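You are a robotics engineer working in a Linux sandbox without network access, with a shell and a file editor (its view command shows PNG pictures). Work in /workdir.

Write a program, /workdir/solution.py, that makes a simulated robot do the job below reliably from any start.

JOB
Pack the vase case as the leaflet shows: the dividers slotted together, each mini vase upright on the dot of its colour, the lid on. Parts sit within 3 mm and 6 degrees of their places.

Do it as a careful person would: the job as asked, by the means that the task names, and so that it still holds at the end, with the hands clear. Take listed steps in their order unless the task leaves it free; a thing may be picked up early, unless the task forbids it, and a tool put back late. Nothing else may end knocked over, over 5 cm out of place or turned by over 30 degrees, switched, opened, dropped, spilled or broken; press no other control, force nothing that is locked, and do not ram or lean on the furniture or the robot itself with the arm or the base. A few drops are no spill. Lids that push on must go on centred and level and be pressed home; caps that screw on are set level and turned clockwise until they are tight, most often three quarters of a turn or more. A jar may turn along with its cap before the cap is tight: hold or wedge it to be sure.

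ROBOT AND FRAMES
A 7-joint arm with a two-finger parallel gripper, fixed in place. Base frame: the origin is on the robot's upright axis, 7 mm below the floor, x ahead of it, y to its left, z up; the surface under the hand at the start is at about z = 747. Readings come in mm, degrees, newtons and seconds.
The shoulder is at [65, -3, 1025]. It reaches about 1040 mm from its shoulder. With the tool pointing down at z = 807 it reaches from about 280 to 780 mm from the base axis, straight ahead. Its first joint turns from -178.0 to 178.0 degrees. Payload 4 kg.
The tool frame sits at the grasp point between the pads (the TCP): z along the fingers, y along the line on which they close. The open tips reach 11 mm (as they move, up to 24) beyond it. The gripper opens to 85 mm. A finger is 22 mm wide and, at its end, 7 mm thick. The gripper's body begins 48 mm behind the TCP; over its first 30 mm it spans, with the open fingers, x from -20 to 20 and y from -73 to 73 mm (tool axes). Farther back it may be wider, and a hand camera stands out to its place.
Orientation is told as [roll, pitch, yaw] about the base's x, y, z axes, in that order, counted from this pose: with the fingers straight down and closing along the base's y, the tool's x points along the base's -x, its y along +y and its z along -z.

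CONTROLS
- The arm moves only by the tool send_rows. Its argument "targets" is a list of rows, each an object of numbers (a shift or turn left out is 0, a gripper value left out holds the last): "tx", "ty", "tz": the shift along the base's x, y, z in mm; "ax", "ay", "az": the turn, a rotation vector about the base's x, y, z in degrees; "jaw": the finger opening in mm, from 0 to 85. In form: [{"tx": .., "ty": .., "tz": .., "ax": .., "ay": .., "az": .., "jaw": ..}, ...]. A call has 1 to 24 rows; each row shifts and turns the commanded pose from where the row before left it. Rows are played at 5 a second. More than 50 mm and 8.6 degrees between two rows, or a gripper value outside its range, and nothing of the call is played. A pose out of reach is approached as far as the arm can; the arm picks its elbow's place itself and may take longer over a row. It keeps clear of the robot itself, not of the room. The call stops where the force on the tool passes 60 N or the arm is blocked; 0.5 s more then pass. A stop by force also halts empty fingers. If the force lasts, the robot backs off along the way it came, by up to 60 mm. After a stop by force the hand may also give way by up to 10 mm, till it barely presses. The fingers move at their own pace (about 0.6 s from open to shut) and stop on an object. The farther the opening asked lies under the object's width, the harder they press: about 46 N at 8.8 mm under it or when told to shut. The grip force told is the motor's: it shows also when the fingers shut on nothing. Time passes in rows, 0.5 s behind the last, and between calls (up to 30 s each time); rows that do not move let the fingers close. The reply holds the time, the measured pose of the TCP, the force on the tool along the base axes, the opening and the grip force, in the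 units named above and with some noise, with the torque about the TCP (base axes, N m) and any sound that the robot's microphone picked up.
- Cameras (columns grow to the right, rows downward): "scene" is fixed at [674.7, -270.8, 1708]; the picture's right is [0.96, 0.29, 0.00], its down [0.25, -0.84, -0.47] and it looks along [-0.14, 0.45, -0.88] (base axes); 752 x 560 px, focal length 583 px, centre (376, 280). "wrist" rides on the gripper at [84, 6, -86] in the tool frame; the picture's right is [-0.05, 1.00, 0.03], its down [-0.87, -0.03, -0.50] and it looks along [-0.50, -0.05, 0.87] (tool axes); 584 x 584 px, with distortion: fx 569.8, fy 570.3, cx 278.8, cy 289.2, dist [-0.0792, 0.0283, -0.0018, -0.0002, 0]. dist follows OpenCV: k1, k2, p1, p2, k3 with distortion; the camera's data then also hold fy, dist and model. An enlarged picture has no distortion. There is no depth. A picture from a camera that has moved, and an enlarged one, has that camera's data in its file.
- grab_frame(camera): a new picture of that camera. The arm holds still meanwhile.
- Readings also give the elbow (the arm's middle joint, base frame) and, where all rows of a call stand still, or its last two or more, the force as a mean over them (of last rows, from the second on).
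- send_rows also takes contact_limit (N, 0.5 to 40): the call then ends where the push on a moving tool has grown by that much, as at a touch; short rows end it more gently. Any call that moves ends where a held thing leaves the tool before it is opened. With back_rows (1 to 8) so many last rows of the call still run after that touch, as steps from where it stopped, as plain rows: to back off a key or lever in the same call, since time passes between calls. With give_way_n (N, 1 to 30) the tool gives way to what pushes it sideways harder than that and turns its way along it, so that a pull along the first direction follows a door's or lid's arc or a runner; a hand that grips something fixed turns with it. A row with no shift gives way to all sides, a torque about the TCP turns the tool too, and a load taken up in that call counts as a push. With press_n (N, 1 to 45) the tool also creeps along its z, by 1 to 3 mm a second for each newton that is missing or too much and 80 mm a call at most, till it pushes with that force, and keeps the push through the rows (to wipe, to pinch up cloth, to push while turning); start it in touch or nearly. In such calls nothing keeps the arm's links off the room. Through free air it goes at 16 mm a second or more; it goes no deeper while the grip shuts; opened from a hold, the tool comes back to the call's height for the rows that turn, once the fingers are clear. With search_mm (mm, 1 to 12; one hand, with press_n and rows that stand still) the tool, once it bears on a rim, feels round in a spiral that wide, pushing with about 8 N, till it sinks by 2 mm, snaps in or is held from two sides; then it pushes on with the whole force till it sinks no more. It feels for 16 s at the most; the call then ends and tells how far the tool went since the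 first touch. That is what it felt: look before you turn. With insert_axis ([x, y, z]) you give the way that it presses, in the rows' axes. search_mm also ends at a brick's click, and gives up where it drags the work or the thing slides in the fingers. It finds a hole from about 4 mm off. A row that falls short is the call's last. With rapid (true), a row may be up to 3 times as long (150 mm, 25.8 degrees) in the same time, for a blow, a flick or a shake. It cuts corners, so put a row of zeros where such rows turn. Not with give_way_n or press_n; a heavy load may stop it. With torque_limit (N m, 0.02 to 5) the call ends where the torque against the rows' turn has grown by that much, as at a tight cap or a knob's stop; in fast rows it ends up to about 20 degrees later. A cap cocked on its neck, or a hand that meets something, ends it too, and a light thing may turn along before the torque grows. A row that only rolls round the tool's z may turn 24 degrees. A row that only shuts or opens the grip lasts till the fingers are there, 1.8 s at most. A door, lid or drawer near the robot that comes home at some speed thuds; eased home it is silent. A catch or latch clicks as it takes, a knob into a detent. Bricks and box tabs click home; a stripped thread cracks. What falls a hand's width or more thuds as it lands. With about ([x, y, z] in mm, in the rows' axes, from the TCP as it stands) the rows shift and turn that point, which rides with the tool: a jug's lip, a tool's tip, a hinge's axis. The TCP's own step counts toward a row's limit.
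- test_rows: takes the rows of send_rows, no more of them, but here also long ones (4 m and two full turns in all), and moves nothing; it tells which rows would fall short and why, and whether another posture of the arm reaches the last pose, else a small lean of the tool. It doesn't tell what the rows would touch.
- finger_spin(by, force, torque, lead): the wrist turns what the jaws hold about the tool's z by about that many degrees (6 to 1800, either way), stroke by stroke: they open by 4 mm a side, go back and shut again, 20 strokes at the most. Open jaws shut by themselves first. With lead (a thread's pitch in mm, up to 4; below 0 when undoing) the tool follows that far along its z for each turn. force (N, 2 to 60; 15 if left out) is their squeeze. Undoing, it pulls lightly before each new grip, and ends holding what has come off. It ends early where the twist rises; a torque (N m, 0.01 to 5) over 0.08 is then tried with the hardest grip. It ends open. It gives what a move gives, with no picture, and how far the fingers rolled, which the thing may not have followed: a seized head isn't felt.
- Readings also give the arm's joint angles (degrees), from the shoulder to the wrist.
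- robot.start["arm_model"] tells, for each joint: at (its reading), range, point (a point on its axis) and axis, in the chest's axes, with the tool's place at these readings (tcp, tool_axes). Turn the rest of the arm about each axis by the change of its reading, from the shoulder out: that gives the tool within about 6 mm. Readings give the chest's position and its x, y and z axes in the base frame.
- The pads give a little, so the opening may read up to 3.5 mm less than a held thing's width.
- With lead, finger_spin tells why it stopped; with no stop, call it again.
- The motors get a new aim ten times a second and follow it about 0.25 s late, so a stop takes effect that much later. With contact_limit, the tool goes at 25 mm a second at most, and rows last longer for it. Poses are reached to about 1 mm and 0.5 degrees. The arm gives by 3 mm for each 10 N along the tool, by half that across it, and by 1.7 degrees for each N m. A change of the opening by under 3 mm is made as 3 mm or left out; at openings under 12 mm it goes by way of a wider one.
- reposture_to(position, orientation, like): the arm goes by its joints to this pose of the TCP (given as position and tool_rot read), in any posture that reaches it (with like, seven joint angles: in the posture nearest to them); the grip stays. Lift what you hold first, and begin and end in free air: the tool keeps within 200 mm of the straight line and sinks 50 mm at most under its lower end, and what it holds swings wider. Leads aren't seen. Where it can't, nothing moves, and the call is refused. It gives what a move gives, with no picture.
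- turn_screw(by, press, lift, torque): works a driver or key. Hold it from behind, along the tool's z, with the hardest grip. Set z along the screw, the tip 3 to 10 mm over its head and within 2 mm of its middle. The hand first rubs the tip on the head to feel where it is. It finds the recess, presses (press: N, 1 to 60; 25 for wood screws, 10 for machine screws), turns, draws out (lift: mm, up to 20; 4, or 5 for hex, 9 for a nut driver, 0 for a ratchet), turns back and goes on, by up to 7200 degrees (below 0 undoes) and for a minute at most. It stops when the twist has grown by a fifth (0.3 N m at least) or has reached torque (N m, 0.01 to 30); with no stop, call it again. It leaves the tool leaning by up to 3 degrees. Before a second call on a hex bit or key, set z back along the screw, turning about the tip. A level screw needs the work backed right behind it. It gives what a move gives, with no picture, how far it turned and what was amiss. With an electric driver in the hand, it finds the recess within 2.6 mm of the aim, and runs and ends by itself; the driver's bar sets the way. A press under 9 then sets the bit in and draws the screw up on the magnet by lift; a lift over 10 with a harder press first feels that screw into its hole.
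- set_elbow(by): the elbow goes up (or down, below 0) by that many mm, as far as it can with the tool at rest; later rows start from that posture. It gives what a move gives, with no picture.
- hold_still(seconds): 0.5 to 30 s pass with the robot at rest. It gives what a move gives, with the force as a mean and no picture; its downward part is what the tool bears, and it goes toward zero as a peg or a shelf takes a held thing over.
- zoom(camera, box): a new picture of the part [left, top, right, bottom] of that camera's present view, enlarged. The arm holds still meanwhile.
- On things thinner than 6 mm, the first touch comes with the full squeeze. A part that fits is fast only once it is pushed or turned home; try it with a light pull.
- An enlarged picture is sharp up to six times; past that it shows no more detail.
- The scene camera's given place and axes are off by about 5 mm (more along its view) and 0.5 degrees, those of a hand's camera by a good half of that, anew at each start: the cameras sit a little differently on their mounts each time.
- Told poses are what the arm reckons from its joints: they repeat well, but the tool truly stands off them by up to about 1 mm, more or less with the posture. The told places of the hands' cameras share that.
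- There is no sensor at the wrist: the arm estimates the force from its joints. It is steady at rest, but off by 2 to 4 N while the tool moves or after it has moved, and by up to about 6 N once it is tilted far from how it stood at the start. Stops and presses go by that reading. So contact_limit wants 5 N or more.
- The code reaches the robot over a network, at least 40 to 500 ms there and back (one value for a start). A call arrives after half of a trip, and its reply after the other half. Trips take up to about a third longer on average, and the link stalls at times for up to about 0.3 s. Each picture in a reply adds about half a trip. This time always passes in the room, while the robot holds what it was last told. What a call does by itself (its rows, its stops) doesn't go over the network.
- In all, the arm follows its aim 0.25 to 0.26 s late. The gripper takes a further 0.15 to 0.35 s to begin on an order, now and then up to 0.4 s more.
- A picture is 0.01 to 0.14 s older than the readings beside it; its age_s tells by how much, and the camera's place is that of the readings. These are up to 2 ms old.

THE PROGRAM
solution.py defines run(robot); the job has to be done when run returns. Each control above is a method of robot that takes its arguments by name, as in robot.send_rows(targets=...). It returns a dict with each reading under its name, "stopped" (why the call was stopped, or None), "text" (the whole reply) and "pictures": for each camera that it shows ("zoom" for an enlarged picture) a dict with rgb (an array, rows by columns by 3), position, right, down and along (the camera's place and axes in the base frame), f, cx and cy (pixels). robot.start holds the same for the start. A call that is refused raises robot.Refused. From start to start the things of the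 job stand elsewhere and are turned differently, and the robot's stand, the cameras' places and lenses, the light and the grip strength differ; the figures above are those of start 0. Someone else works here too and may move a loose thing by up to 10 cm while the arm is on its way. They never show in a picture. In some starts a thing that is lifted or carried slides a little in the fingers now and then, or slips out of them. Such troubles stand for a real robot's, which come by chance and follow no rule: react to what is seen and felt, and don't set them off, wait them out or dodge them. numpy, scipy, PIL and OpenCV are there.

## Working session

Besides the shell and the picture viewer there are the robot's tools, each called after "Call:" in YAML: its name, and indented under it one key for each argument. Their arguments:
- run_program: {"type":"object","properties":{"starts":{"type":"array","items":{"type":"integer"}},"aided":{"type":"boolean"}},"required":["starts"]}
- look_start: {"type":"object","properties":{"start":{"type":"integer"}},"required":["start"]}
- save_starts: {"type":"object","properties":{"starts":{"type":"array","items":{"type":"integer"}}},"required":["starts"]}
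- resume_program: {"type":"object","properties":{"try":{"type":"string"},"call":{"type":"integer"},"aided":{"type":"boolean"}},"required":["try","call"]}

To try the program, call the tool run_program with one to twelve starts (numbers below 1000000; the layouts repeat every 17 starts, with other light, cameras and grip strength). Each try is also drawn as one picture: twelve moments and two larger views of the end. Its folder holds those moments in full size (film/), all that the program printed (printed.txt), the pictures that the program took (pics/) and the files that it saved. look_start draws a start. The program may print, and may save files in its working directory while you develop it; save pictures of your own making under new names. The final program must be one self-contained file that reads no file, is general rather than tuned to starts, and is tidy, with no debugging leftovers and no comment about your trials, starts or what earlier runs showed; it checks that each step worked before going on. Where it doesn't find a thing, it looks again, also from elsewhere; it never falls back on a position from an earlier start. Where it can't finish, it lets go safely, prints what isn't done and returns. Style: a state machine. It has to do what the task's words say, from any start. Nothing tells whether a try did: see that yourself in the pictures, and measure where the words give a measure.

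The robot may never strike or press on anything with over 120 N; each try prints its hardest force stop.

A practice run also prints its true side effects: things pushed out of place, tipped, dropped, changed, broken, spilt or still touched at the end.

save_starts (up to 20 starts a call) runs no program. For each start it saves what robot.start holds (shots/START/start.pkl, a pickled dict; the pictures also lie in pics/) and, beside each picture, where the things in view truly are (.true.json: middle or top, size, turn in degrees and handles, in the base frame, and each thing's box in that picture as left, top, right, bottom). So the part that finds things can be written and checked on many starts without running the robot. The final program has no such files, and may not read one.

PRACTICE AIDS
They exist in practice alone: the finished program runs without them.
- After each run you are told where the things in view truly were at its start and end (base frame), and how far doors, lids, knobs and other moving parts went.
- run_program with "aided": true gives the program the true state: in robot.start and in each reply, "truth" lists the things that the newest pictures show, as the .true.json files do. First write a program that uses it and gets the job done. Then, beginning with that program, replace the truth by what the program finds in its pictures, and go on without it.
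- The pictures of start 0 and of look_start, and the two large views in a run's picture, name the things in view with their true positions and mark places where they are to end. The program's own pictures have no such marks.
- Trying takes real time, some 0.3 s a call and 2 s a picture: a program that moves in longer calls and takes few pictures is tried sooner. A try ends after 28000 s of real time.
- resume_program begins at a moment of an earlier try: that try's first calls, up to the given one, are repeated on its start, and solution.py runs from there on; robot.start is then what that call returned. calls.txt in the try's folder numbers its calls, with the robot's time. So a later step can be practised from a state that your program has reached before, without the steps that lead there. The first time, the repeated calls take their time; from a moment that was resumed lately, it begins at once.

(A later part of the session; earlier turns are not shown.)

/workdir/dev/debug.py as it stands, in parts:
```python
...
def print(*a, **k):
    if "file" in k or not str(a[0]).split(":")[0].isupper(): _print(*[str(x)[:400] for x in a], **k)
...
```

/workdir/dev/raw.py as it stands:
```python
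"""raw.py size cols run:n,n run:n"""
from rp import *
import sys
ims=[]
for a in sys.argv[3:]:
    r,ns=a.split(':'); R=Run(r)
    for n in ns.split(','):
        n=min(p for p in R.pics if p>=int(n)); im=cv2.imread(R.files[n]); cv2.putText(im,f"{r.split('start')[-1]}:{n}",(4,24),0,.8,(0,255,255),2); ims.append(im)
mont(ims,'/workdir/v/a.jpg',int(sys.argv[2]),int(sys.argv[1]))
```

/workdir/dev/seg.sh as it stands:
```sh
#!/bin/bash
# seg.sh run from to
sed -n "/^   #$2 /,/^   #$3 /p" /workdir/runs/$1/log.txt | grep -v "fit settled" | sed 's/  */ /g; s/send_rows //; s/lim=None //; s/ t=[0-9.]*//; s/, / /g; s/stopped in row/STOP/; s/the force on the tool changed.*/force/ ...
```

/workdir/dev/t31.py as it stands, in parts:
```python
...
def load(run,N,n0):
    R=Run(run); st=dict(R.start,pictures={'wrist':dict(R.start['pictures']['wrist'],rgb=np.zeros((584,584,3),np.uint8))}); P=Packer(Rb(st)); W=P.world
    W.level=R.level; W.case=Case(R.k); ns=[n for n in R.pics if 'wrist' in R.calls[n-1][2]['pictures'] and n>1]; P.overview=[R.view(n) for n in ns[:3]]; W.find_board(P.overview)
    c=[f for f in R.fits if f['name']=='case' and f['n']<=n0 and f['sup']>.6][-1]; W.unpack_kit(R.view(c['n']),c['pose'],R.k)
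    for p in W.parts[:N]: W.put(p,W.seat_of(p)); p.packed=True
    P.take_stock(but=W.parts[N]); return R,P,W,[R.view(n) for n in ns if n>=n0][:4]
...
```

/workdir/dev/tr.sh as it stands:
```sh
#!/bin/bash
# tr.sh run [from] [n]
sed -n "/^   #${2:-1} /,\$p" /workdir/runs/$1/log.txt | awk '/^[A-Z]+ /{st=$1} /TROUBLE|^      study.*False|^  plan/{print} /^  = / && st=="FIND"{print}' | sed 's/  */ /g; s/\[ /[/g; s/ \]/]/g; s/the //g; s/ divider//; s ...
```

Call:
run_program:
  starts: [153,154,155,156,157,158,159,160]
  aided: true

```text
start 153: the program ran to its end; ended at 549 s after 249 calls; force stops 0; side effects: none; picture: runs/038_start153/film.png
truly, at the start (base frame, mm): vase case middle [475.0, 169.0, 772.0], turned -155.0 degrees; long divider middle [606.0, 319.0, 770.0], turned 131.0 degrees; short divider middle [444.0, 452.0, 770.0], turned 117.0 degrees; short divider middle [495.0, 483.0, 770.0], turned 146.0 degrees; red mini vase middle [715.0, 19.0, 783.0], turned -30.0 degrees; orange mini vase middle [775.0, 183.0, 783.0], turned -117.0 degrees; yellow mini vase middle [601.0, -50.0, 783.0], turned 179.0 degrees; green mini vase middle [612.0, 54.0, 783.0], turned -64.0 degrees; blue mini vase middle [822.0, 112.0, 783.0], turned 175.0 degrees; purple mini vase middle [604.0, 125.0, 783.0], turned -69.0 degrees; clear case lid middle [287.0, 450.0, 787.0], turned 124.0 degrees
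truly, at the end (base frame, mm): vase case middle [474.0, 168.0, 772.0], turned -156.0 degrees; long divider middle [475.0, 168.0, 776.0], turned -156.0 degrees; short divider middle [498.0, 178.0, 776.0], turned -65.0 degrees; short divider middle [452.0, 158.0, 776.0], turned 115.0 degrees; red mini vase middle [530.0, 165.0, 789.0], turned 24.0 degrees; orange mini vase middle [485.0, 144.0, 789.0], turned 114.0 degrees; yellow mini vase middle [440.0, 125.0, 789.0], turned -156.0 degrees; green mini vase middle [510.0, 212.0, 789.0], turned 24.0 degrees; blue mini vase middle [463.0, 190.0, 789.0], turned 24.0 degrees; purple mini vase middle [419.0, 170.0, 789.0], turned -66.0 degrees; clear case lid middle [475.0, 169.0, 810.0], turned 25.0 degrees; blue project board middle [545.0, 268.0, 756.0], turned -51.0 degrees; vase case leaflet middle [787.0, 478.0, 880.0], turned -37.0 degrees

start 154: the program ran to its end; ended at 2588 s after 1075 calls; force stops 0; side effects: case red on the floor; case red broken; case orange broken; picture: runs/038_start154/film.png
truly, at the start (base frame, mm): vase case middle [607.0, 268.0, 766.0], turned -90.0 degrees; long divider middle [686.0, 377.0, 764.0], turned 135.0 degrees; short divider middle [493.0, 485.0, 764.0], turned 139.0 degrees; short divider middle [536.0, 509.0, 764.0], turned 138.0 degrees; red mini vase middle [497.0, 157.0, 773.0], turned -159.0 degrees; orange mini vase middle [789.0, -54.0, 777.0], turned -89.0 degrees; yellow mini vase middle [676.0, 36.0, 777.0], turned 132.0 degrees; green mini vase middle [780.0, 259.0, 777.0], turned 33.0 degrees; blue mini vase middle [732.0, 163.0, 777.0], turned -34.0 degrees; purple mini vase middle [906.0, 138.0, 777.0], turned 97.0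 degrees; clear case lid middle [333.0, 448.0, 781.0], turned -98.0 degrees; blue project board middle [613.0, 297.0, 749.0], turned -45.0 degrees
truly, at the end (base frame, mm): vase case middle [607.0, 268.0, 766.0], turned -89.0 degrees; long divider middle [607.0, 267.0, 770.0], turned 91.0 degrees; short divider middle [607.0, 243.0, 770.0], turned -179.0 degrees; short divider middle [606.0, 293.0, 770.0], turned 176.0 degrees; red mini vase middle [267.0, 111.0, 20.0], turned 55.0 degrees; orange mini vase middle [632.0, 267.0, 783.0], turned -87.0 degrees; yellow mini vase middle [632.0, 217.0, 783.0], turned -180.0 degrees; green mini vase middle [780.0, 259.0, 777.0], turned 33.0 degrees; blue mini vase middle [732.0, 163.0, 777.0], turned -34.0 degrees; purple mini vase middle [906.0, 138.0, 777.0], turned 97.0 degrees; clear case lid middle [333.0, 448.0, 781.0], turned -98.0 degrees
Not done: red vase, purple vase, blue vase, green vase, lid

start 155: the program ran to its end; ended at 851 s after 350 calls; force stops 0; side effects: none; picture: runs/038_start155/film.png
truly, at the start (base frame, mm): vase case middle [436.0, 296.0, 770.0], turned -132.0 degrees; long divider middle [519.0, 372.0, 768.0], turned 132.0 degrees; short divider middle [359.0, 503.0, 768.0], turned 132.0 degrees; short divider middle [385.0, 515.0, 768.0], turned 137.0 degrees; red mini vase middle [760.0, 6.0, 766.0], turned 60.0 degrees; orange mini vase middle [625.0, -93.0, 772.0], turned -51.0 degrees; yellow mini vase middle [736.0, 128.0, 780.0], turned -62.0 degrees; green mini vase middle [543.0, -66.0, 775.0], turned -4.0 degrees; blue mini vase middle [369.0, 175.0, 780.0], turned -72.0 degrees; purple mini vase middle [622.0, 156.0, 780.0], turned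 -34.0 degrees; clear case lid middle [231.0, 479.0, 784.0], turned -23.0 degrees; blue project board middle [450.0, 310.0, 753.0], turned -48.0 degrees
truly, at the end (base frame, mm): vase case middle [439.0, 295.0, 770.0], turned -132.0 degrees; long divider middle [438.0, 295.0, 773.0], turned -132.0 degrees; short divider middle [422.0, 277.0, 773.0], turned 137.0 degrees; short divider middle [454.0, 313.0, 773.0], turned -42.0 degrees; red mini vase middle [490.0, 315.0, 785.0], turned 137.0 degrees; orange mini vase middle [457.0, 279.0, 785.0], turned -133.0 degrees; yellow mini vase middle [424.0, 243.0, 785.0], turned -43.0 degrees; green mini vase middle [452.0, 346.0, 785.0], turned 47.0 degrees; blue mini vase middle [421.0, 311.0, 785.0], turned -133.0 degrees; purple mini vase middle [388.0, 275.0, 785.0], turned -42.0 degrees; clear case lid middle [438.0, 295.0, 806.0], turned 48.0 degrees; blue project board middle [450.0, 310.0, 753.0], turned -48.0 degrees; vase case leaflet middle [674.0, 520.0, 878.0], turned -46.0 degrees

start 156: the program ran to its end; ended at 593 s after 273 calls; force stops 0; side effects: none; picture: runs/038_start156/film.png
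truly, at the start (base frame, mm): vase case middle [435.0, 126.0, 764.0], turned 135.0 degrees; long divider middle [640.0, 266.0, 763.0], turned 130.0 degrees; short divider middle [486.0, 382.0, 763.0], turned 129.0 degrees; short divider middle [534.0, 395.0, 763.0], turned 131.0 degrees; red mini vase middle [733.0, 63.0, 775.0], turned 172.0 degrees; orange mini vase middle [695.0, -4.0, 775.0], turned -107.0 degrees; yellow mini vase middle [504.0, 33.0, 775.0], turned 5.0 degrees; green mini vase middle [835.0, 15.0, 775.0], turned -124.0 degrees; blue mini vase middle [691.0, -190.0, 775.0], turned -99.0 degrees; purple mini vase middle [750.0, 156.0, 775.0], turned -41.0 degrees; clear case lid middle [347.0, 369.0, 779.0], turned -4.0 degrees; blue project board middle [569.0, 180.0, 748.0], turned -51.0 degrees
truly, at the end (base frame, mm): vase case middle [436.0, 125.0, 764.0], turned 134.0 degrees; long divider middle [436.0, 125.0, 768.0], turned 134.0 degrees; short divider middle [418.0, 143.0, 768.0], turned 44.0 degrees; short divider middle [453.0, 107.0, 768.0], turned -136.0 degrees; red mini vase middle [453.0, 73.0, 781.0], turned 135.0 degrees; orange mini vase middle [419.0, 109.0, 781.0], turned -46.0 degrees; yellow mini vase middle [385.0, 144.0, 781.0], turned 45.0 degrees; green mini vase middle [487.0, 106.0, 781.0], turned 134.0 degrees; blue mini vase middle [454.0, 142.0, 781.0], turned -46.0 degrees; purple mini vase middle [419.0, 177.0, 781.0], turned -136.0 degrees; clear case lid middle [436.0, 125.0, 802.0], turned -46.0 degrees; blue project board middle [569.0, 180.0, 748.0], turned -51.0 degrees

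start 157: the program ran to its end; ended at 554 s after 249 calls; force stops 0; side effects: none; picture: runs/038_start157/film.png
truly, at the start (base frame, mm): vase case middle [430.0, 271.0, 764.0], turned 63.0 degrees; long divider middle [556.0, 378.0, 762.0], turned 136.0 degrees; short divider middle [354.0, 496.0, 762.0], turned 126.0 degrees; short divider middle [434.0, 550.0, 762.0], turned 145.0 degrees; red mini vase middle [706.0, 269.0, 775.0], turned -72.0 degrees; orange mini vase middle [581.0, 111.0, 775.0], turned -39.0 degrees; yellow mini vase middle [764.0, 233.0, 775.0], turned -136.0 degrees; green mini vase middle [616.0, 210.0, 775.0], turned 85.0 degrees; blue mini vase middle [660.0, -73.0, 775.0], turned 16.0 degrees; purple mini vase middle [733.0, 40.0, 775.0], turned -97.0 degrees; clear case lid middle [188.0, 459.0, 779.0], turned -154.0 degrees; blue project board middle [488.0, 307.0, 747.0], turned -44.0 degrees
truly, at the end (base frame, mm): vase case middle [430.0, 271.0, 764.0], turned 63.0 degrees; long divider middle [429.0, 271.0, 768.0], turned -117.0 degrees; short divider middle [441.0, 294.0, 768.0], turned -28.0 degrees; short divider middle [418.0, 249.0, 768.0], turned -27.0 degrees; red mini vase middle [384.0, 238.0, 781.0], turned -27.0 degrees; orange mini vase middle [406.0, 283.0, 781.0], turned -28.0 degrees; yellow mini vase middle [430.0, 328.0, 781.0], turned -27.0 degrees; green mini vase middle [429.0, 215.0, 781.0], turned 63.0 degrees; blue mini vase middle [452.0, 260.0, 781.0], turned 63.0 degrees; purple mini vase middle [476.0, 304.0, 781.0], turned -117.0 degrees; clear case lid middle [430.0, 271.0, 802.0], turned -117.0 degrees; blue project board middle [488.0, 307.0, 747.0],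 turned -44.0 degrees; vase case leaflet middle [640.0, 593.0, 871.0], turned -51.0 degrees

start 158: the program ran to its end; ended at 525 s after 251 calls; force stops 0; side effects: none; picture: runs/038_start158/film.png
truly, at the start (base frame, mm): vase case middle [528.0, 266.0, 757.0], turned -146.0 degrees; long divider middle [609.0, 371.0, 755.0], turned 128.0 degrees; short divider middle [429.0, 487.0, 755.0], turned 134.0 degrees; short divider middle [464.0, 512.0, 755.0], turned 132.0 degrees; red mini vase middle [689.0, 249.0, 767.0], turned 34.0 degrees; orange mini vase middle [501.0, 65.0, 763.0], turned -61.0 degrees; yellow mini vase middle [829.0, 121.0, 767.0], turned -114.0 degrees; green mini vase middle [375.0, 302.0, 767.0], turned 96.0 degrees; blue mini vase middle [651.0, -24.0, 767.0], turned 94.0 degrees; purple mini vase middle [776.0, 176.0, 767.0], turned -144.0 degrees; clear case lid middle [259.0, 478.0, 772.0], turned -12.0 degrees; blue project board middle [532.0, 293.0, 740.0], turned -46.0 degrees
truly, at the end (base frame, mm): vase case middle [528.0, 267.0, 757.0], turned -146.0 degrees; long divider middle [528.0, 267.0, 761.0], turned -146.0 degrees; short divider middle [549.0, 282.0, 761.0], turned -56.0 degrees; short divider middle [507.0, 254.0, 761.0], turned -56.0 degrees; red mini vase middle [584.0, 274.0, 773.0], turned 34.0 degrees; orange mini vase middle [542.0, 246.0, 773.0], turned -56.0 degrees; yellow mini vase middle [501.0, 219.0, 773.0], turned -56.0 degrees; green mini vase middle [555.0, 316.0, 773.0], turned 124.0 degrees; blue mini vase middle [515.0, 288.0, 773.0], turned 124.0 degrees; purple mini vase middle [474.0, 260.0, 773.0], turned -147.0 degrees; clear case lid middle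 [528.0, 267.0, 795.0], turned 34.0 degrees; blue project board middle [532.0, 293.0, 740.0], turned -46.0 degrees; vase case leaflet middle [667.0, 582.0, 865.0], turned -42.0 degrees

start 159: the program ran to its end; ended at 684 s after 455 calls; force stops 0; side effects: none; picture: runs/038_start159/film.png
truly, at the start (base frame, mm): vase case middle [521.0, 270.0, 770.0], turned 145.0 degrees; long divider middle [529.0, 438.0, 768.0], turned 143.0 degrees; short divider middle [371.0, 542.0, 768.0], turned 140.0 degrees; short divider middle [408.0, 569.0, 768.0], turned 149.0 degrees; red mini vase middle [709.0, 331.0, 781.0], turned -152.0 degrees; orange mini vase middle [694.0, -9.0, 781.0], turned 14.0 degrees; yellow mini vase middle [682.0, 80.0, 781.0], turned -100.0 degrees; green mini vase middle [577.0, 111.0, 781.0], turned 155.0 degrees; blue mini vase middle [753.0, 243.0, 781.0], turned -91.0 degrees; purple mini vase middle [416.0, 221.0, 781.0], turned 125.0 degrees; clear case lid middle [297.0, 438.0, 785.0], turned -15.0 degrees; blue project board middle [494.0, 358.0, 753.0], turned -40.0 degrees
truly, at the end (base frame, mm): vase case middle [521.0, 270.0, 770.0], turned 145.0 degrees; long divider middle [521.0, 270.0, 774.0], turned 145.0 degrees; short divider middle [542.0, 256.0, 774.0], turned 55.0 degrees; short divider middle [501.0, 284.0, 774.0], turned -125.0 degrees; red mini vase middle [546.0, 220.0, 786.0], turned -35.0 degrees; orange mini vase middle [507.0, 249.0, 786.0], turned 145.0 degrees; yellow mini vase middle [466.0, 278.0, 786.0], turned -125.0 degrees; green mini vase middle [577.0, 261.0, 786.0], turned 145.0 degrees; blue mini vase middle [535.0, 289.0, 786.0], turned 145.0 degrees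; purple mini vase middle [494.0, 318.0, 786.0], turned 55.0 degrees; clear case lid middle [522.0, 270.0, 808.0], turned -35.0 degrees; blue project board middle [494.0, 358.0, 753.0], turned -40.0 degrees; vase case leaflet middle [684.0, 616.0, 878.0], turned -49.0 degrees

start 160: the program ran to its end; ended at 518 s after 248 calls; force stops 0; side effects: none; picture: runs/038_start160/film.png
truly, at the start (base frame, mm): vase case middle [485.0, 255.0, 764.0], turned 120.0 degrees; long divider middle [623.0, 379.0, 762.0], turned 133.0 degrees; short divider middle [436.0, 485.0, 762.0], turned 134.0 degrees; short divider middle [487.0, 505.0, 762.0], turned 134.0 degrees; red mini vase middle [870.0, 127.0, 775.0], turned 86.0 degrees; orange mini vase middle [736.0, 235.0, 775.0], turned -45.0 degrees; yellow mini vase middle [542.0, 101.0, 775.0], turned -174.0 degrees; green mini vase middle [717.0, -65.0, 775.0], turned 113.0 degrees; blue mini vase middle [661.0, -2.0, 775.0], turned 2.0 degrees; purple mini vase middle [798.0, 46.0, 775.0], turned 115.0 degrees; clear case lid middle [347.0, 447.0, 779.0], turned -48.0 degrees; blue project board middle [553.0, 288.0, 747.0], turned -48.0 degrees
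truly, at the end (base frame, mm): vase case middle [486.0, 256.0, 764.0], turned 120.0 degrees; long divider middle [486.0, 256.0, 768.0], turned -60.0 degrees; short divider middle [473.0, 278.0, 768.0], turned -150.0 degrees; short divider middle [498.0, 234.0, 768.0], turned 30.0 degrees; red mini vase middle [491.0, 199.0, 781.0], turned 120.0 degrees; orange mini vase middle [464.0, 244.0, 781.0], turned 30.0 degrees; yellow mini vase middle [438.0, 287.0, 781.0], turned -150.0 degrees; green mini vase middle [534.0, 224.0, 781.0], turned 120.0 degrees; blue mini vase middle [508.0, 270.0, 781.0], turned 30.0 degrees; purple mini vase middle [482.0, 314.0, 781.0], turned -60.0 degrees; clear case lid middle [486.0, 256.0, 803.0], turned -60.0 degrees; blue project board middle [553.0, 288.0, 747.0], turned -48.0 degrees; vase case leaflet middle [782.0, 498.0, 871.0], turned -43.0 degrees
```

```bash
cd /workdir && python dev/summ.py 038; dev/tr.sh 038_start154 1 60
```

```text
038_start153 lid   
038_start154 NOT DONE   #126 grasp:held thing left tool; commanded pose; #145 check:orange does not sit right; #222 carry:held thing left tool; commanded pos; #246 check:red does not sit right; #314 find:red is not to be seen x18
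038_start155 lid   #34 grasp:held thing left tool; commanded pose; #145 carry:held thing left tool; commanded pos
038_start156 lid   #245 seat:case is no longer where it was
038_start157 lid   
038_start158 lid   
038_start159 lid   #200 seat:orange does not line up with its place; #261 carry:held thing left tool; commanded pose
038_start160 lid   
 = long [686 375 748] ERR [0 -1 -1] yaw -0 lean 0/0
 plan [-12 0 38] pitch 0 w 2 bank 3 True [606 267 754]
 = first [492 483 748] ERR [-0 -1 -1] yaw -0 lean 0/0
 plan [25 -0 38] pitch 0 w 2 bank 0 True [606 242 754]
 = second [536 507 748] ERR [0 -1 -1] yaw 0 lean 0/0
 plan [25 -0 38] pitch 0 w 2 bank 0 True [606 292 754]
 = yellow vase [675 35 748] ERR [-0 -0 -1] yaw -0 lean 0/0
 plan [0 0 54] pitch 0 w 43 bank 0 True [632 217 754]
 = orange vase [788 -54 748] ERR [-0 -0 -1] yaw -0 lean 0/0
 #126 grasp: stopped in row 2: held thing left tool; commanded pose
 plan [-3 3 55] pitch 15 w 43 bank 0 True [632 267 754]
 #145 check: orange vase does not sit right
 study orange vase False 0
 study orange vase False 0
 study orange vase False 0
 = orange vase [788 -56 748] ERR [-0 -2 -1] yaw -0 lean 0/0
 plan [-3 -3 55] pitch 15 w 43 bank 0 True [632 267 753]
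 = red vase [505 159 745] ERR [-0 -0 -1] yaw 0 lean 21/22
 plan [3 -3 55] pitch 15 w 43 bank 0 True [632 318 754]
 #222 carry: stopped in row 11: held thing left tool; commanded pos
 #246 check: red vase does not sit right
 study red vase False 0
 study red vase False 0
 study red vase False 0
 study red vase False 0
 #314 find: red vase is not to be seen
 = red vase [631 318 754] ERR [364 207 761] yaw 35 lean 0/92
 study red vase False 0
 #349 find: red vase is not to be seen
 = red vase [631 318 754] ERR [364 207 761] yaw 35 lean 0/92
 study red vase False 0
 #384 find: red vase is not to be seen
 = red vase [631 318 754] ERR [364 207 761] yaw 35 lean 0/92
 study red vase False 0
 study red vase False 0
 study red vase False 0
 study red vase False 0
 #452 find: red vase is not to be seen
 = red vase [631 318 754] ERR [364 207 761] yaw 35 lean 0/92
 study red vase False 0
 #487 find: red vase is not to be seen
 = red vase [631 318 754] ERR [364 207 761] yaw 35 lean 0/92
 study red vase False 0
 #522 find: red vase is not to be seen
 = red vase [631 318 754] ERR [364 207 761] yaw 35 lean 0/92
 study red vase False 0
 study red vase False 0
 study red vase False 0
 study red vase False 0
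 #590 find: red vase is not to be seen
 = red vase [631 318 754] ERR [364 207 761] yaw 35 lean 0/92
 study red vase False 0
 #625 find: red vase is not to be seen
 = red vase [631 318 754] ERR [364 207 761] yaw 35 lean 0/92
 study red vase False 0
 #660 find: red vase is not to be seen
 = red vase [631 318 754] ERR [364 207 761] yaw 35 lean 0/92
 study red vase False 0
 study red vase False 0
 study red vase False 0
```

```bash
cd /workdir && dev/seg.sh 038_start154 104 130 130; echo ....; dev/seg.sh 038_start154 195 224 130; for s in 153 154 155 156 157 158 159 160; do grep -o " [0-9.]*N " runs/038_start$s/log.txt | tr -d 'N ' | sort -n | tail -1; done | tr '\n' ' '
```

```text
 #104 n=1 p=[675.3 35.2 803.4] r=[0.0 0.1 176.7] F=[0.5 -1.7 1.9] w=40.8 9.1N 
 #105 n=4 p=[674.8 35.2 823.3] r=[0.0 0.1 176.7] F=[0.1 -0.1 -0.3] w=40.8 9.0N 
 plan [ 0. 0. 54.43] pitch 0 w 43.4 bank 0.0 True [632.06 217.29 754.04]
CARRY yellow vase cpu 32
 #106 n=14 p=[631.4 217.5 870.2] r=[0.2 0.0 -135.0] F=[0.7 -0.2 0.5] w=40.8 8.7N 
 #107 pic 34
 fit refit_held yellow sup 0.91 shown 0.85 n 144 d [-0.14 0.25 0.72] [ 0.84 0.95 -0.55]
 fit refit_held yellow sup 0.93 shown 0.85 n 143 d [-0.23 0.31 5.36] [ 0.67 0.81 -0.55]
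 fit refit_held yellow sup 0.92 shown 0.85 n 144 d [ 2.62 -2.52 0.57] [ 0.78 0.9 -0.56]
 fit refit_held yellow sup 0.92 shown 0.86 n 145 d [ 2.53 -2.48 5.22] [ 0.61 0.73 -0.64]
 fit refit_held yellow sup 0.93 shown 0.85 n 144 d [-2.9 3.03 0.87] [ 0.88 1. -0.54]
 fit refit_held yellow sup 0.22 shown 0.90 n 150 d [-2.17 2.24 0.06] [ 1.58 2.02 -1.12]
 fit refit_held yellow sup 0.22 shown 0.85 n 143 d [ 1.89 -1.55 0.6 ] [-1.17 -2.05 -0.87]
 fit refit_held yellow sup 0.50 shown 0.87 n 145 d [ 2.52 -1.8 1.04] [ 0.93 -0.42 -1.06]
 fit refit_held yellow sup 0.12 shown 0.89 n 149 d [-0.53 -0.6 0.07] [-1.3 0.05 1.77]
 fit refit_held yellow sup 0.08 shown 0.92 n 154 d [ 0.77 -1.41 -0.35] [-2.15 -1.76 -0.86]
 load yellow est [ 0.32 -0.12 -0.72] [-0.08 -1.26 0.55] sup 0.93 true [ 0.61 -0.66 -0.9 ] 0 /1.5 
 confirm case sup 0.99 shown 0.59 d [-0.1 -0.3 0.2] [-0. 0. 0.]
 follow case sup 0.99 shown 0.59 d [-0.1 -0.3 0.2] [-0. 0. 0.]
 = yellow vase [630.77 216.86 816.59] ERR [ 0.18 -0.59 -0.19] yaw -0.6 lean 1.5/0
 = case [607.06 267.56 748.26] ERR [ 0.07 -1.44 -1.15] yaw 0.1 lean 0.0/0
SEAT yellow vase cpu 33
 #108 n=3 p=[631.8 216.6 866.0] r=[-0.2 0.9 -134.6] F=[-0.4 -0.5 -0.4] w=40.8 9.4N 
 #109 n=24 lim=6.0 p=[631.8 215.8 830.0] r=[-0.2 0.9 -134.6] F=[-0.1 -1.5 0.4] w=40.8 8.6N 
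 #110 n=16 lim=6.0 p=[632.7 216.7 809.3] r=[-0.2 0.9 -134.6] F=[-0.5 -1.2 1.7] w=40.8 9.4N STOP 16: force
 #111 pic 35
 fit refit_held yellow sup 0.94 shown 0.66 n 111 d [-0.32 0.47 -0.27] [ 0.59 0.38 -0.11]
 fit refit_held yellow sup 0.75 shown 0.61 n 103 d [-1.09 0.9 3.26] [0.26 0.33 0.21]
 fit refit_held yellow sup 0.90 shown 0.69 n 117 d [ 1.75 -1.92 -0.67] [0.73 0.85 0.05]
 fit refit_held yellow sup 0.89 shown 0.69 n 117 d [ 1.49 -1.72 3.99] [0.67 0.82 0.13]
 fit refit_held yellow sup 0.96 shown 0.65 n 109 d [-2.54 2.98 0.05] [ 0.54 0.03 -0.03]
 fit refit_held yellow sup 0.26 shown 0.58 n 97 d [-1.33 1.56 -0.41] [ 0.3 0.52 -1.6 ]
 fit refit_held yellow sup 0.29 shown 0.84 n 141 d [ 0.46 -0.31 0.64] [ 1.7 0.97 -1.78]
 fit refit_held yellow sup 0.72 shown 0.81 n 138 d [-0.19 0.46 1.95] [4.56 3.62 0.76]
 fit refit_held yellow sup 0.17 shown 0.53 n 90 d [ 0.3 -0.35 0.61] [-1. -0.69 1.74]
 fit refit_held yellow sup 0.15 shown 0.55 n 92 d [ 0.21 -0.12 0.5 ] [-0.72 -1. -0.16]
 load yellow est [ 0.09 -0.16 -0.45] [ 0.06 -1.95 0.67] sup 0.96 true [ 1.14 -0.73 -1.01] 0 /1.2 
 confirm case sup 0.98 shown 0.43 d [-0.1 0. 0. ] [ 0. -0. 0.]
 follow case sup 0.98 shown 0.43 d [-0.1 0. 0. ] [ 0. -0. 0.]
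 seated [-1.03 0.58 -0.04] [ 0.99 0.66 -0.44]
RELEASE yellow vase cpu 34
 #112 n=1 p=[631.9 216.6 809.3] r=[-0.1 0.9 -134.6] F=[-0.6 -0.8 1.1] w=40.8 8.5N 
 #113 n=1 p=[631.6 216.4 808.0] r=[0.1 1.3 -134.6] F=[-0.6 -0.7 1.2] w=49.7 0.1N 
 #114 n=7 p=[631.2 216.3 858.6] r=[0.2 1.4 -134.6] F=[0.0 -1.9 -0.7] w=49.7 0.0N 
CHECK yellow vase cpu 34
 #115 n=8 p=[640.6 270.2 998.9] r=[3.8 3.6 -153.1] F=[0.9 -0.8 0.8] w=49.7 0.2N 
 #116 n=1 p=[640.7 270.1 998.8] r=[3.8 3.6 -153.1] F=[0.9 -0.6 0.8] w=85.2 0.1N 
 #117 pic 36
 follow case sup 0.93 shown 0.92 d [-0.1 -0. -0.2] [ 0. -0. -0.]
 sits long ok 0.98 [-0. 0.3 0. ] [-0. -0. -0.1]
 sits first ok 1.00 [ 0. 0. -0.] [-0. 0. -0.1]
 sits second ok 1.00 [ 0. 0.2 -0. ] [-0. 0. 0.1]
 sits yellow ok 0.97 [-0.6 0.7 0. ] [ 0. 0. -0.1]
 = yellow vase [631.67 216.37 754.14] ERR [-0.3 -1.64 -1.63] yaw 0.0 lean 0.1/0
 = case [607.04 267.36 748.14] ERR [ 0.05 -1.65 -1.27] yaw 0.1 lean 0.1/0
CHOOSE yellow vase cpu 34
FIND orange vase cpu 34
 #118 n=13 p=[764.7 -66.1 913.5] r=[4.2 13.4 176.5] F=[0.8 0.3 1.2] w=85.2 0.0N 
 #119 pic 37
 follow orange sup 0.99 shown 1.00 d [ 0.1 -0.3 0.1] [0. 0. 0.1]
 #120 reposture_to n=0 p=[764.5 -65.8 913.4] r=[4.2 13.5 176.5] F=[0.8 -0.4 1.8] w=85.2 0.0N 
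 = orange vase [788.54 -54.67 748.21] ERR [-0.46 -0.67 -1.56] yaw -0.1 lean 0.0/0
GRASP orange vase cpu 34
 #121 n=9 p=[775.7 -42.3 852.3] r=[-0.2 15.1 136.0] F=[0.8 0.4 -0.1] w=53.3 0.1N 
 #122 pic 38
 confirm orange sup 0.99 shown 1.00 d [ 0.1 0.1 -0. ] [ 0. -0. -0.1]
 follow orange sup 0.99 shown 1.00 d [ 0.1 0.1 -0. ] [ 0. -0. -0.1]
 #123 n=1 p=[777.4 -43.3 847.3] r=[-0.3 15.1 136.0] F=[0.3 -0.1 1.3] w=53.3 0.1N 
 #124 n=15 lim=6.0 p=[783.7 -50.8 802.9] r=[-0.2 15.1 136.0] F=[0.6 0.0 1.6] w=53.3 0.0N 
 #125 n=1 p=[784.7 -50.8 804.0] r=[0.2 14.8 136.1] F=[0.0 -1.2 1.8] w=39.1 35.6N 
 #126 n=4 p=[784.7 -50.8 811.7] r=[0.1 14.9 136.1] F=[0.1 -0.6 0.5] w=39.1 0.1N STOP 2: the held thing left the tool; the commande
 TROUBLE #126 grasp: the arm did not arrive: STOP 2: the held thing left the tool; the commanded pose
 plan [-3.33 3.33 55.56] pitch 15 w 43.4 bank 0.0 True [632.26 267.41 754.17]
RECOVER orange vase cpu 37
 #127 n=1 p=[784.8 -50.8 811.7] r=[0.2 14.8 136.1] F=[-0.7 0.2 0.2] w=39.1 0.0N 
 #128 n=4 p=[784.7 -50.8 842.3] r=[0.2 14.8 136.1] F=[-0.9 0.1 -0.5] w=39.1 0.1N 
CARRY orange vase cpu 37
 #129 n=20 p=[628.4 271.9 871.1] r=[-0.1 14.9 135.3] F=[-0.6 0.3 1.2] w=39.1 0.2N 
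 #130 pic 39
....
 #195 n=1 p=[785.9 -52.2 803.5] r=[0.0 15.0 135.6] F=[-0.3 -0.1 2.2] w=38.9 0.7N 
 #196 n=4 p=[785.8 -51.9 823.9] r=[0.0 15.0 135.6] F=[-1.2 -0.7 -0.8] w=38.9 1.2N 
 plan [-3.33 -3.33 55.56] pitch 15 w 43.4 bank 0.0 True [632.44 267.5 753.98]
CARRY orange vase cpu 64
 #197 n=21 p=[630.0 271.5 871.2] r=[-0.2 15.0 134.9] F=[0.9 -0.9 1.3] w=38.9 0.7N 
 #198 pic 65
 fit refit_held orange sup 0.82 shown 0.82 n 133 d [-0.7 -1.18 -1.31] [-0.42 0.09 0.89]
 fit refit_held orange sup 0.47 shown 0.89 n 157 d [ 0.66 -0.53 1.72] [ 1.59 -2.74 2.25]
 fit refit_held orange sup 0.84 shown 0.83 n 146 d [ 1.67 1.5 -0.79] [-0.23 -0.03 2.51]
 fit refit_held orange sup 0.83 shown 0.81 n 132 d [0.45 0.35 3.14] [-0.24 0.28 1.39]
 fit refit_held orange sup 0.48 shown 0.83 n 147 d [ 0.04 -0.32 0.52] [ 2.29 -2.5 2.78]
 fit refit_held orange sup 0.18 shown 0.82 n 125 d [-1.81 -1.5 1.07] [-0.97 0.55 1.56]
 fit refit_held orange sup 0.39 shown 0.87 n 152 d [3.2 1. 0.35] [ 0.34 -1.55 0.4 ]
 fit refit_held orange sup 0.83 shown 0.84 n 145 d [3.33 2.99 4. ] [-0.26 -0.11 1.99]
 fit refit_held orange sup 0.20 shown 0.88 n 152 d [1.74 1.59 2.4 ] [ 4.37 -5.03 0.42]
 fit refit_held orange sup 0.14 shown 0.92 n 142 d [0.66 1.69 0.28] [ 2.63 -0.46 -3.59]
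 load orange est [-1.45 0.23 0.96] [ 0. -0.36 -0.92] sup 0.84 true [ 0.1 -0.51 -2.23] 0 /0.5 
 confirm case sup 0.95 shown 0.61 d [ 0.2 -0.2 0.1] [-0. 0. -0.1]
 follow case sup 0.95 shown 0.61 d [ 0.2 -0.2 0.1] [-0. 0. -0.1]
 = orange vase [631.82 269.14 814.28] ERR [-0.99 -0.03 -3.49] yaw -0.2 lean 0.5/0
 = case [607.37 267.61 748.09] ERR [ 0.38 -1.39 -1.31] yaw 0.1 lean 0.0/0
SEAT orange vase cpu 65
 #199 n=2 p=[631.1 271.6 869.2] r=[0.0 15.4 134.4] F=[0.7 -1.6 0.9] w=38.9 0.0N 
 #200 n=24 lim=6.0 p=[630.9 271.2 832.7] r=[0.0 15.4 134.5] F=[-0.8 0.4 0.5] w=38.9 1.0N 
 #201 n=16 lim=6.0 p=[630.3 271.3 809.1] r=[0.0 15.4 134.5] F=[-0.1 -0.2 2.7] w=38.9 0.4N 
 #202 n=1 lim=6.0 p=[630.4 271.5 808.8] r=[0.0 15.4 134.4] F=[-0.5 -0.2 4.4] w=38.9 1.7N 
 #203 n=1 lim=6.0 p=[630.4 271.4 808.4] r=[-0.1 15.4 134.4] F=[-1.2 -0.2 6.2] w=39.1 2.4N 
 #204 pic 66
 fit refit_held orange sup 0.84 shown 0.83 n 134 d [ 0.17 -0.19 2.09] [-0.62 0.19 0.56]
 fit refit_held orange sup 0.63 shown 0.70 n 114 d [-1.66 -1.47 -0.13] [ 0.84 -0.3 -0.35]
 fit refit_held orange sup 0.86 shown 0.82 n 142 d [2.35 2.44 2.45] [-0.36 0.32 1.56]
 fit refit_held orange sup 0.83 shown 0.78 n 127 d [1.26 1.33 5.83] [-0.13 0.23 0.12]
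 fit refit_held orange sup 0.52 shown 0.73 n 126 d [ 1.35 -0.02 1.76] [ 2.03 -3.5 2.22]
 fit refit_held orange sup 0.13 shown 0.66 n 100 d [ 1.14 0.19 -0.24] [ 0. -0.8 1.52]
 fit refit_held orange sup 0.33 shown 0.69 n 106 d [-1.46 -0.7 -0.31] [-3.05 4.38 -3.41]
 fit refit_held orange sup 0.70 shown 0.80 n 140 d [2.96 0.92 5.04] [-2.63 0.57 1.4 ]
 fit refit_held orange sup 0.18 shown 0.65 n 106 d [-1.2 -0.76 1.95] [ 0.53 0.27 -2.68]
 fit refit_held orange sup 0.07 shown 0.60 n 92 d [-0.29 -0.18 0.35] [ 1.63 -1.56 -0.56]
 load orange est [-0.65 0.33 -0.98] [-0.15 -0.93 -1.54] sup 0.86 true [-0.19 -1.31 -3.45] 0 /0.8 
 confirm case sup 0.93 shown 0.35 d [ 0.1 -0. 0.2] [-0. 0. 0.1]
 follow case sup 0.93 shown 0.35 d [ 0.1 -0. 0.2] [-0. 0. 0.1]
 seated [-0.76 0.27 -0.2 ] [-0.73 0.13 0.71]
RELEASE orange vase cpu 66
 #205 n=1 p=[630.6 271.5 808.4] r=[-0.1 15.4 134.4] F=[-1.2 0.0 5.1] w=38.9 1.3N 
 #206 n=1 p=[630.8 271.7 807.3] r=[-0.1 15.4 134.4] F=[-0.2 -0.2 2.9] w=49.7 0.1N 
 #207 n=7 p=[621.9 280.6 855.6] r=[-0.2 15.4 134.4] F=[-0.4 -1.1 1.8] w=49.7 0.1N 
CHECK orange vase cpu 66
 #208 n=14 p=[642.3 269.9 997.7] r=[4.0 3.6 -153.1] F=[0.1 -0.9 -0.6] w=49.7 0.2N 
 #209 n=1 p=[642.5 270.1 998.1] r=[4.0 3.6 -153.2] F=[0.1 -0.7 -0.6] w=85.2 0.0N 
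 #210 pic 67
 follow case sup 0.94 shown 0.92 d [-0.1 0.3 -0.2] [ 0. -0. -0.]
 sits long ok 1.00 [0. 0.4 0. ] [-0. 0. -0.]
 sits first ok 1.00 [ 0. 0.1 -0. ] [-0. 0. -0.1]
 sits second ok 1.00 [ 0. -0.1 -0. ] [-0. 0. 0.9]
 sits yellow ok 0.93 [-0.6 0.7 0. ] [0. 0. 0.1]
 sits orange False 0.61 [-0.8 0.3 -0.2] [-0.7 0.1 0.7]
 #211 n=13 p=[617.7 300.5 998.1] r=[4.0 3.6 -83.2] F=[1.1 -1.6 0.2] w=85.2 0.1N 
 #212 pic 68
 follow case sup 0.92 shown 0.91 d [ 0.1 0.1 -0.1] [-0.1 0. 0. ]
 sits orange ok 0.64 [-0.1 0.3 -0. ] [-0. -0. 0.1]
 = orange vase [632.59 267.91 754.02] ERR [-1.4 -2.09 -1.74] yaw 0.2 lean 0.0/0
 = case [607.03 267.71 747.98] ERR [-0.97 -1.29 -1.43] yaw 0.1 lean 0.0/0
CHOOSE orange vase cpu 67
FIND red vase cpu 67
 #213 n=14 p=[502.0 143.7 911.2] r=[4.0 3.7 -159.5] F=[1.0 -0.7 0.2] w=85.2 0.1N 
 #214 pic 69
 follow red sup 0.97 shown 1.00 d [-0.5 -0.5 -0.5] [-0.7 -0. 1.8]
 #215 reposture_to n=0 p=[502.2 143.8 912.3] r=[4.0 3.7 -159.4] F=[0.7 -0.7 -0.2] w=85.2 0.1N 
 = red vase [505.35 159. 745.79] ERR [-0.9 -0.61 -1.85] yaw 0.2 lean 21.4/22
GRASP red vase cpu 67
 #216 n=10 p=[485.6 138.1 846.7] r=[-15.2 0.5 158.1] F=[1.4 -0.5 0.8] w=53.3 0.1N 
 #217 pic 70
 confirm red sup 1.00 shown 1.00 d [ 0.7 -0.2 1.3] [ 0.5 0.5 -0.3]
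 follow red sup 1.00 shown 1.00 d [ 0.7 -0.2 1.3] [ 0.5 0.5 -0.3]
 #218 n=1 p=[487.6 138.1 843.5] r=[-15.1 -0.5 158.1] F=[0.9 -0.2 0.4] w=53.3 0.0N 
 #219 n=15 lim=6.0 p=[491.7 149.1 800.2] r=[-15.1 -0.5 158.1] F=[1.1 -1.4 1.3] w=53.3 0.0N 
 #220 n=1 p=[491.9 148.7 800.2] r=[-15.1 -0.4 158.1] F=[1.3 -1.5 1.3] w=40.3 3.5N STOP 1: the held thing left the tool; the comman
 #221 n=4 p=[492.1 148.6 820.3] r=[-15.1 -0.3 158.1] F=[1.4 -0.6 -1.0] w=40.3 9.6N 
 plan [ 3.33 -3.33 55.56] pitch 15 w 43.4 bank 0.0 True [632.11 318.21 754.02]
CARRY red vase cpu 69
 #222 n=24 p=[535.4 204.2 883.8] r=[-2.1 8.9 -150.5] F=[1.6 -0.7 0.6] w=39.6 0.0N STOP 11: the held thing left the tool; the comma
 TROUBLE #222 carry: the arm did not arrive: STOP 11: the held thing left the tool; the commanded pos
 = red vase [505.55 158.88 747.3 ] ERR [-0.39 -0.89 -0.26] yaw -0.2 lean 20.9/22
 = case [607.03 267.71 747.98] ERR [-0.97 -1.29 -1.43] yaw 0.1 lean 0.0/0
RECOVER red vase cpu 69
 #223 n=1 p=[535.4 204.2 883.7] r=[-2.1 8.9 -150.6] F=[1.6 -0.9 0.8] w=39.6 0.1N thud
 #224 n=4 p=[535.6 204.1 914.2] r=[-2.1 9.0 -150.6] F=[0.7 -0.1 -0.9] w=39.6 0.1N 
33.1 54.1 64.9 29.9 45.6 50.2 76.5 46.7 
```

```bash
cd /workdir && cat > dev/t35.py <<'E'
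"""vase closings: asked, width, force"""
import glob,pickle,re,sys,numpy as np
for d in sorted(glob.glob('/workdir/runs/0[1-9][0-9]_start*')):
    if int(d.split('/')[-1][:3])<int(sys.argv[1]): continue
    try: st,C=pickle.load(open(d+'/calls.pkl','rb'))
    except Exception: continue
    out=[];prev=85;strength=0
    for i,(n,k,r) in enumerate(C):
        if n!='send_rows' or isinstance(r,str): continue
        j=k['targets'][-1]['jaw']; strength=max(strength,r['finger_force'])
        if len(k['targets'])==1 and 33<j<42 and prev>j+9: out.append(f"{r['finger_force']:.0f}"+('!' if r['stopped'] else '')+(f"(#{i+1} {prev:.0f}>{j:.1f} {r['gripper_width']})" if r['finger_force']>16 else ''))
        prev=j
    if out: print(d.split('/')[-1][:3]+'_'+d.split('start')[-1],f'{strength:.0f}:',' '.join(out))
E
python dev/t35.py 12
```

```text
013_0 40: 9 9 7 8 8 8 8 8
013_1 27: 10 10 10 10 9 10 9 10 9 10 10
013_10 22: 12 10 10 9 11 10 9 10
013_13 88: 52(#102 60>38.3 34.8)
013_14 30: 0 10 11 10 10 13 10 9 11 10
013_7 60: 12 12 14 11 11 12 13 9 11
013_8 72: 14 15 16(#144 59>36.6 39.7) 15 15 16(#204 59>36.6 39.7) 15 20(#245 56>34.1 37.1) 17(#263 56>34.1 37.1) 16(#289 56>34.1 37.1) 16 16 22(#351 56>34.1 36.8) 19(#371 56>34.1 37.1) 17(#389 56>34.1 37.1) 21(#415 56>34.1 37.1) 18(#433 56>34.1 37.1)
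021_104 23: 8 8 10 0 9 10 8 8 0 8 8
021_109 43: 10 0
022_121 64: 14 14 18(#163 56>33.8 36.8) 14 15 14 14 14 14 14
022_129 32: 10 9 10 10 9 10 10
022_133 34: 10 10 11 11 10 11
027_131 54: 11 11 10 11 12 12 12
027_140 37: 12 12 12 12 11 12
035_142 60: 15 14 14 13 13 0 13
035_145 40: 12 12 0 12 12 12 0 12 12
038_153 33: 12 10 10 10 10 10
038_154 54: 9 36(#125 53>38.2 39.1) 1 4!
038_155 65: 11 10 10 12 12 11 10 10 10
038_156 30: 10 10 10 11 10 10
038_157 46: 11 12 11 11 11 11
038_158 50: 15 16 15 15 15 15
038_160 47: 7 9 8 9 8 9
```

```bash
cd /workdir && python - <<'E'
import pickle
st,C=pickle.load(open('runs/038_start154/calls.pkl','rb'))
for i in (124,125,126,220):
    n,k,r=C[i-1]; print(i,k['targets'][-1],r['text'][:600].replace('\n',' | ')); print()
E
cd dev; python raw.py 400 4 038_start154:122,130,191,217
```

```text
124 {'tx': 0.5495881546497685, 'ty': -0.5388107124488215, 'tz': -2.89889499094636, 'ax': -0.0019235630088920432, 'ay': 0.003943630220858569, 'az': -0.002213240050830122, 'jaw': 53.371075756561666} t: 281.8 | position: [783.7, -50.8, 802.9] | tool_rot: [-0.2, 15.1, 136.0] | contact_force: [0.6, 0.0, 1.6] | torque: [-0.21, 0.2, -0.12] | gripper_width: 53.3 | finger_force: 0.0 | joint angles: [4.7, 62.6, 12.3, 49.6, -0.8, 57.2, -43.6] | elbow: [432.8, 25.0, 1216.7] | joints allow a turn about the tool's z of: [150.0, -240.0] | chest position: [0.1, 0.0, 1024.8] | chest axes: [[1.0, 0.0, 0.0], [0.0, 1.0, 0.0], [0.0, 0.0, 1.0]]

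125 {'tx': 0.0, 'ty': 0.0, 'tz': 0.0, 'ax': -1.1460800596882523e-15, 'ay': 1.919274105599196e-15, 'az': -6.285646899745644e-16, 'jaw': 38.17107575656166} t: 283.3 | position: [784.7, -50.8, 804.0] | tool_rot: [0.2, 14.8, 136.1] | contact_force: [0.0, -1.2, 1.8] | mean force: [0.12, -1.01, 1.48] | torque: [0.08, 0.09, -0.03] | gripper_width: 39.1 | finger_force: 35.6 | joint angles: [4.6, 63.1, 12.3, 48.2, -0.8, 58.6, -43.6] | elbow: [434.9, 25.1, 1214.1] | joints allow a turn about the tool's z of: [150.0, -240.0] | chest position: [0.1, 0.0, 1024.8] | chest axes: [[1.0, 0.0, 0.0], [0.0, 1.0, 0.0], [0.0, 0.0, 1.0]]

126 {'tx': 0.0, 'ty': 0.0, 'tz': 5.0, 'ax': -7.951386703658792e-16, 'ay': 1.5632278292976185e-15, 'az': 2.2421560036366054e-15, 'jaw': 38.17107575656166} t: 284.3 | position: [784.7, -50.8, 811.7] | tool_rot: [0.1, 14.9, 136.1] | contact_force: [0.1, -0.6, 0.5] | torque: [-0.12, 0.01, -0.01] | gripper_width: 39.1 | finger_force: 0.1 | joint angles: [4.6, 62.5, 12.3, 48.1, -0.7, 59.2, -43.5] | elbow: [433.1, 23.9, 1218.0] | joints allow a turn about the tool's z of: [150.0, -240.0] | chest position: [0.1, 0.0, 1024.8] | chest axes: [[1.0, 0.0, 0.0], [0.0, 1.0, 0.0], [0.0, 0.0, 1.0]] | heard: crack | stopped in row 2: the held thing left the tool; the commanded pose is now the measured one

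220 {'tx': 0.0, 'ty': 0.0, 'tz': 0.0, 'ax': -8.225741431647777e-16, 'ay': -3.8385159878349023e-16, 'az': 1.566174532139429e-15, 'jaw': 38.17107575656166} t: 521.8 | position: [491.9, 148.7, 800.2] | tool_rot: [-15.1, -0.4, 158.1] | contact_force: [1.3, -1.5, 1.3] | mean force: [0.64, -1.38, 2.61] | torque: [0.29, 0.22, 0.02] | gripper_width: 40.3 | finger_force: 3.5 | joint angles: [6.6, 35.9, -5.0, 112.6, -23.6, 25.6, -11.6] | elbow: [305.2, 23.0, 1366.1] | joints allow a turn about the tool's z of: [200.0, -270.0] | chest position: [0.1, 0.0, 1024.8] | chest axes: [[1.0, 0.0, 0.0], [0.0, 1.0, 0.0], [0.0, 0.0, 1.0]] | stopped in row 1: the held thing left the tool; the commanded pose is now the measured one
```

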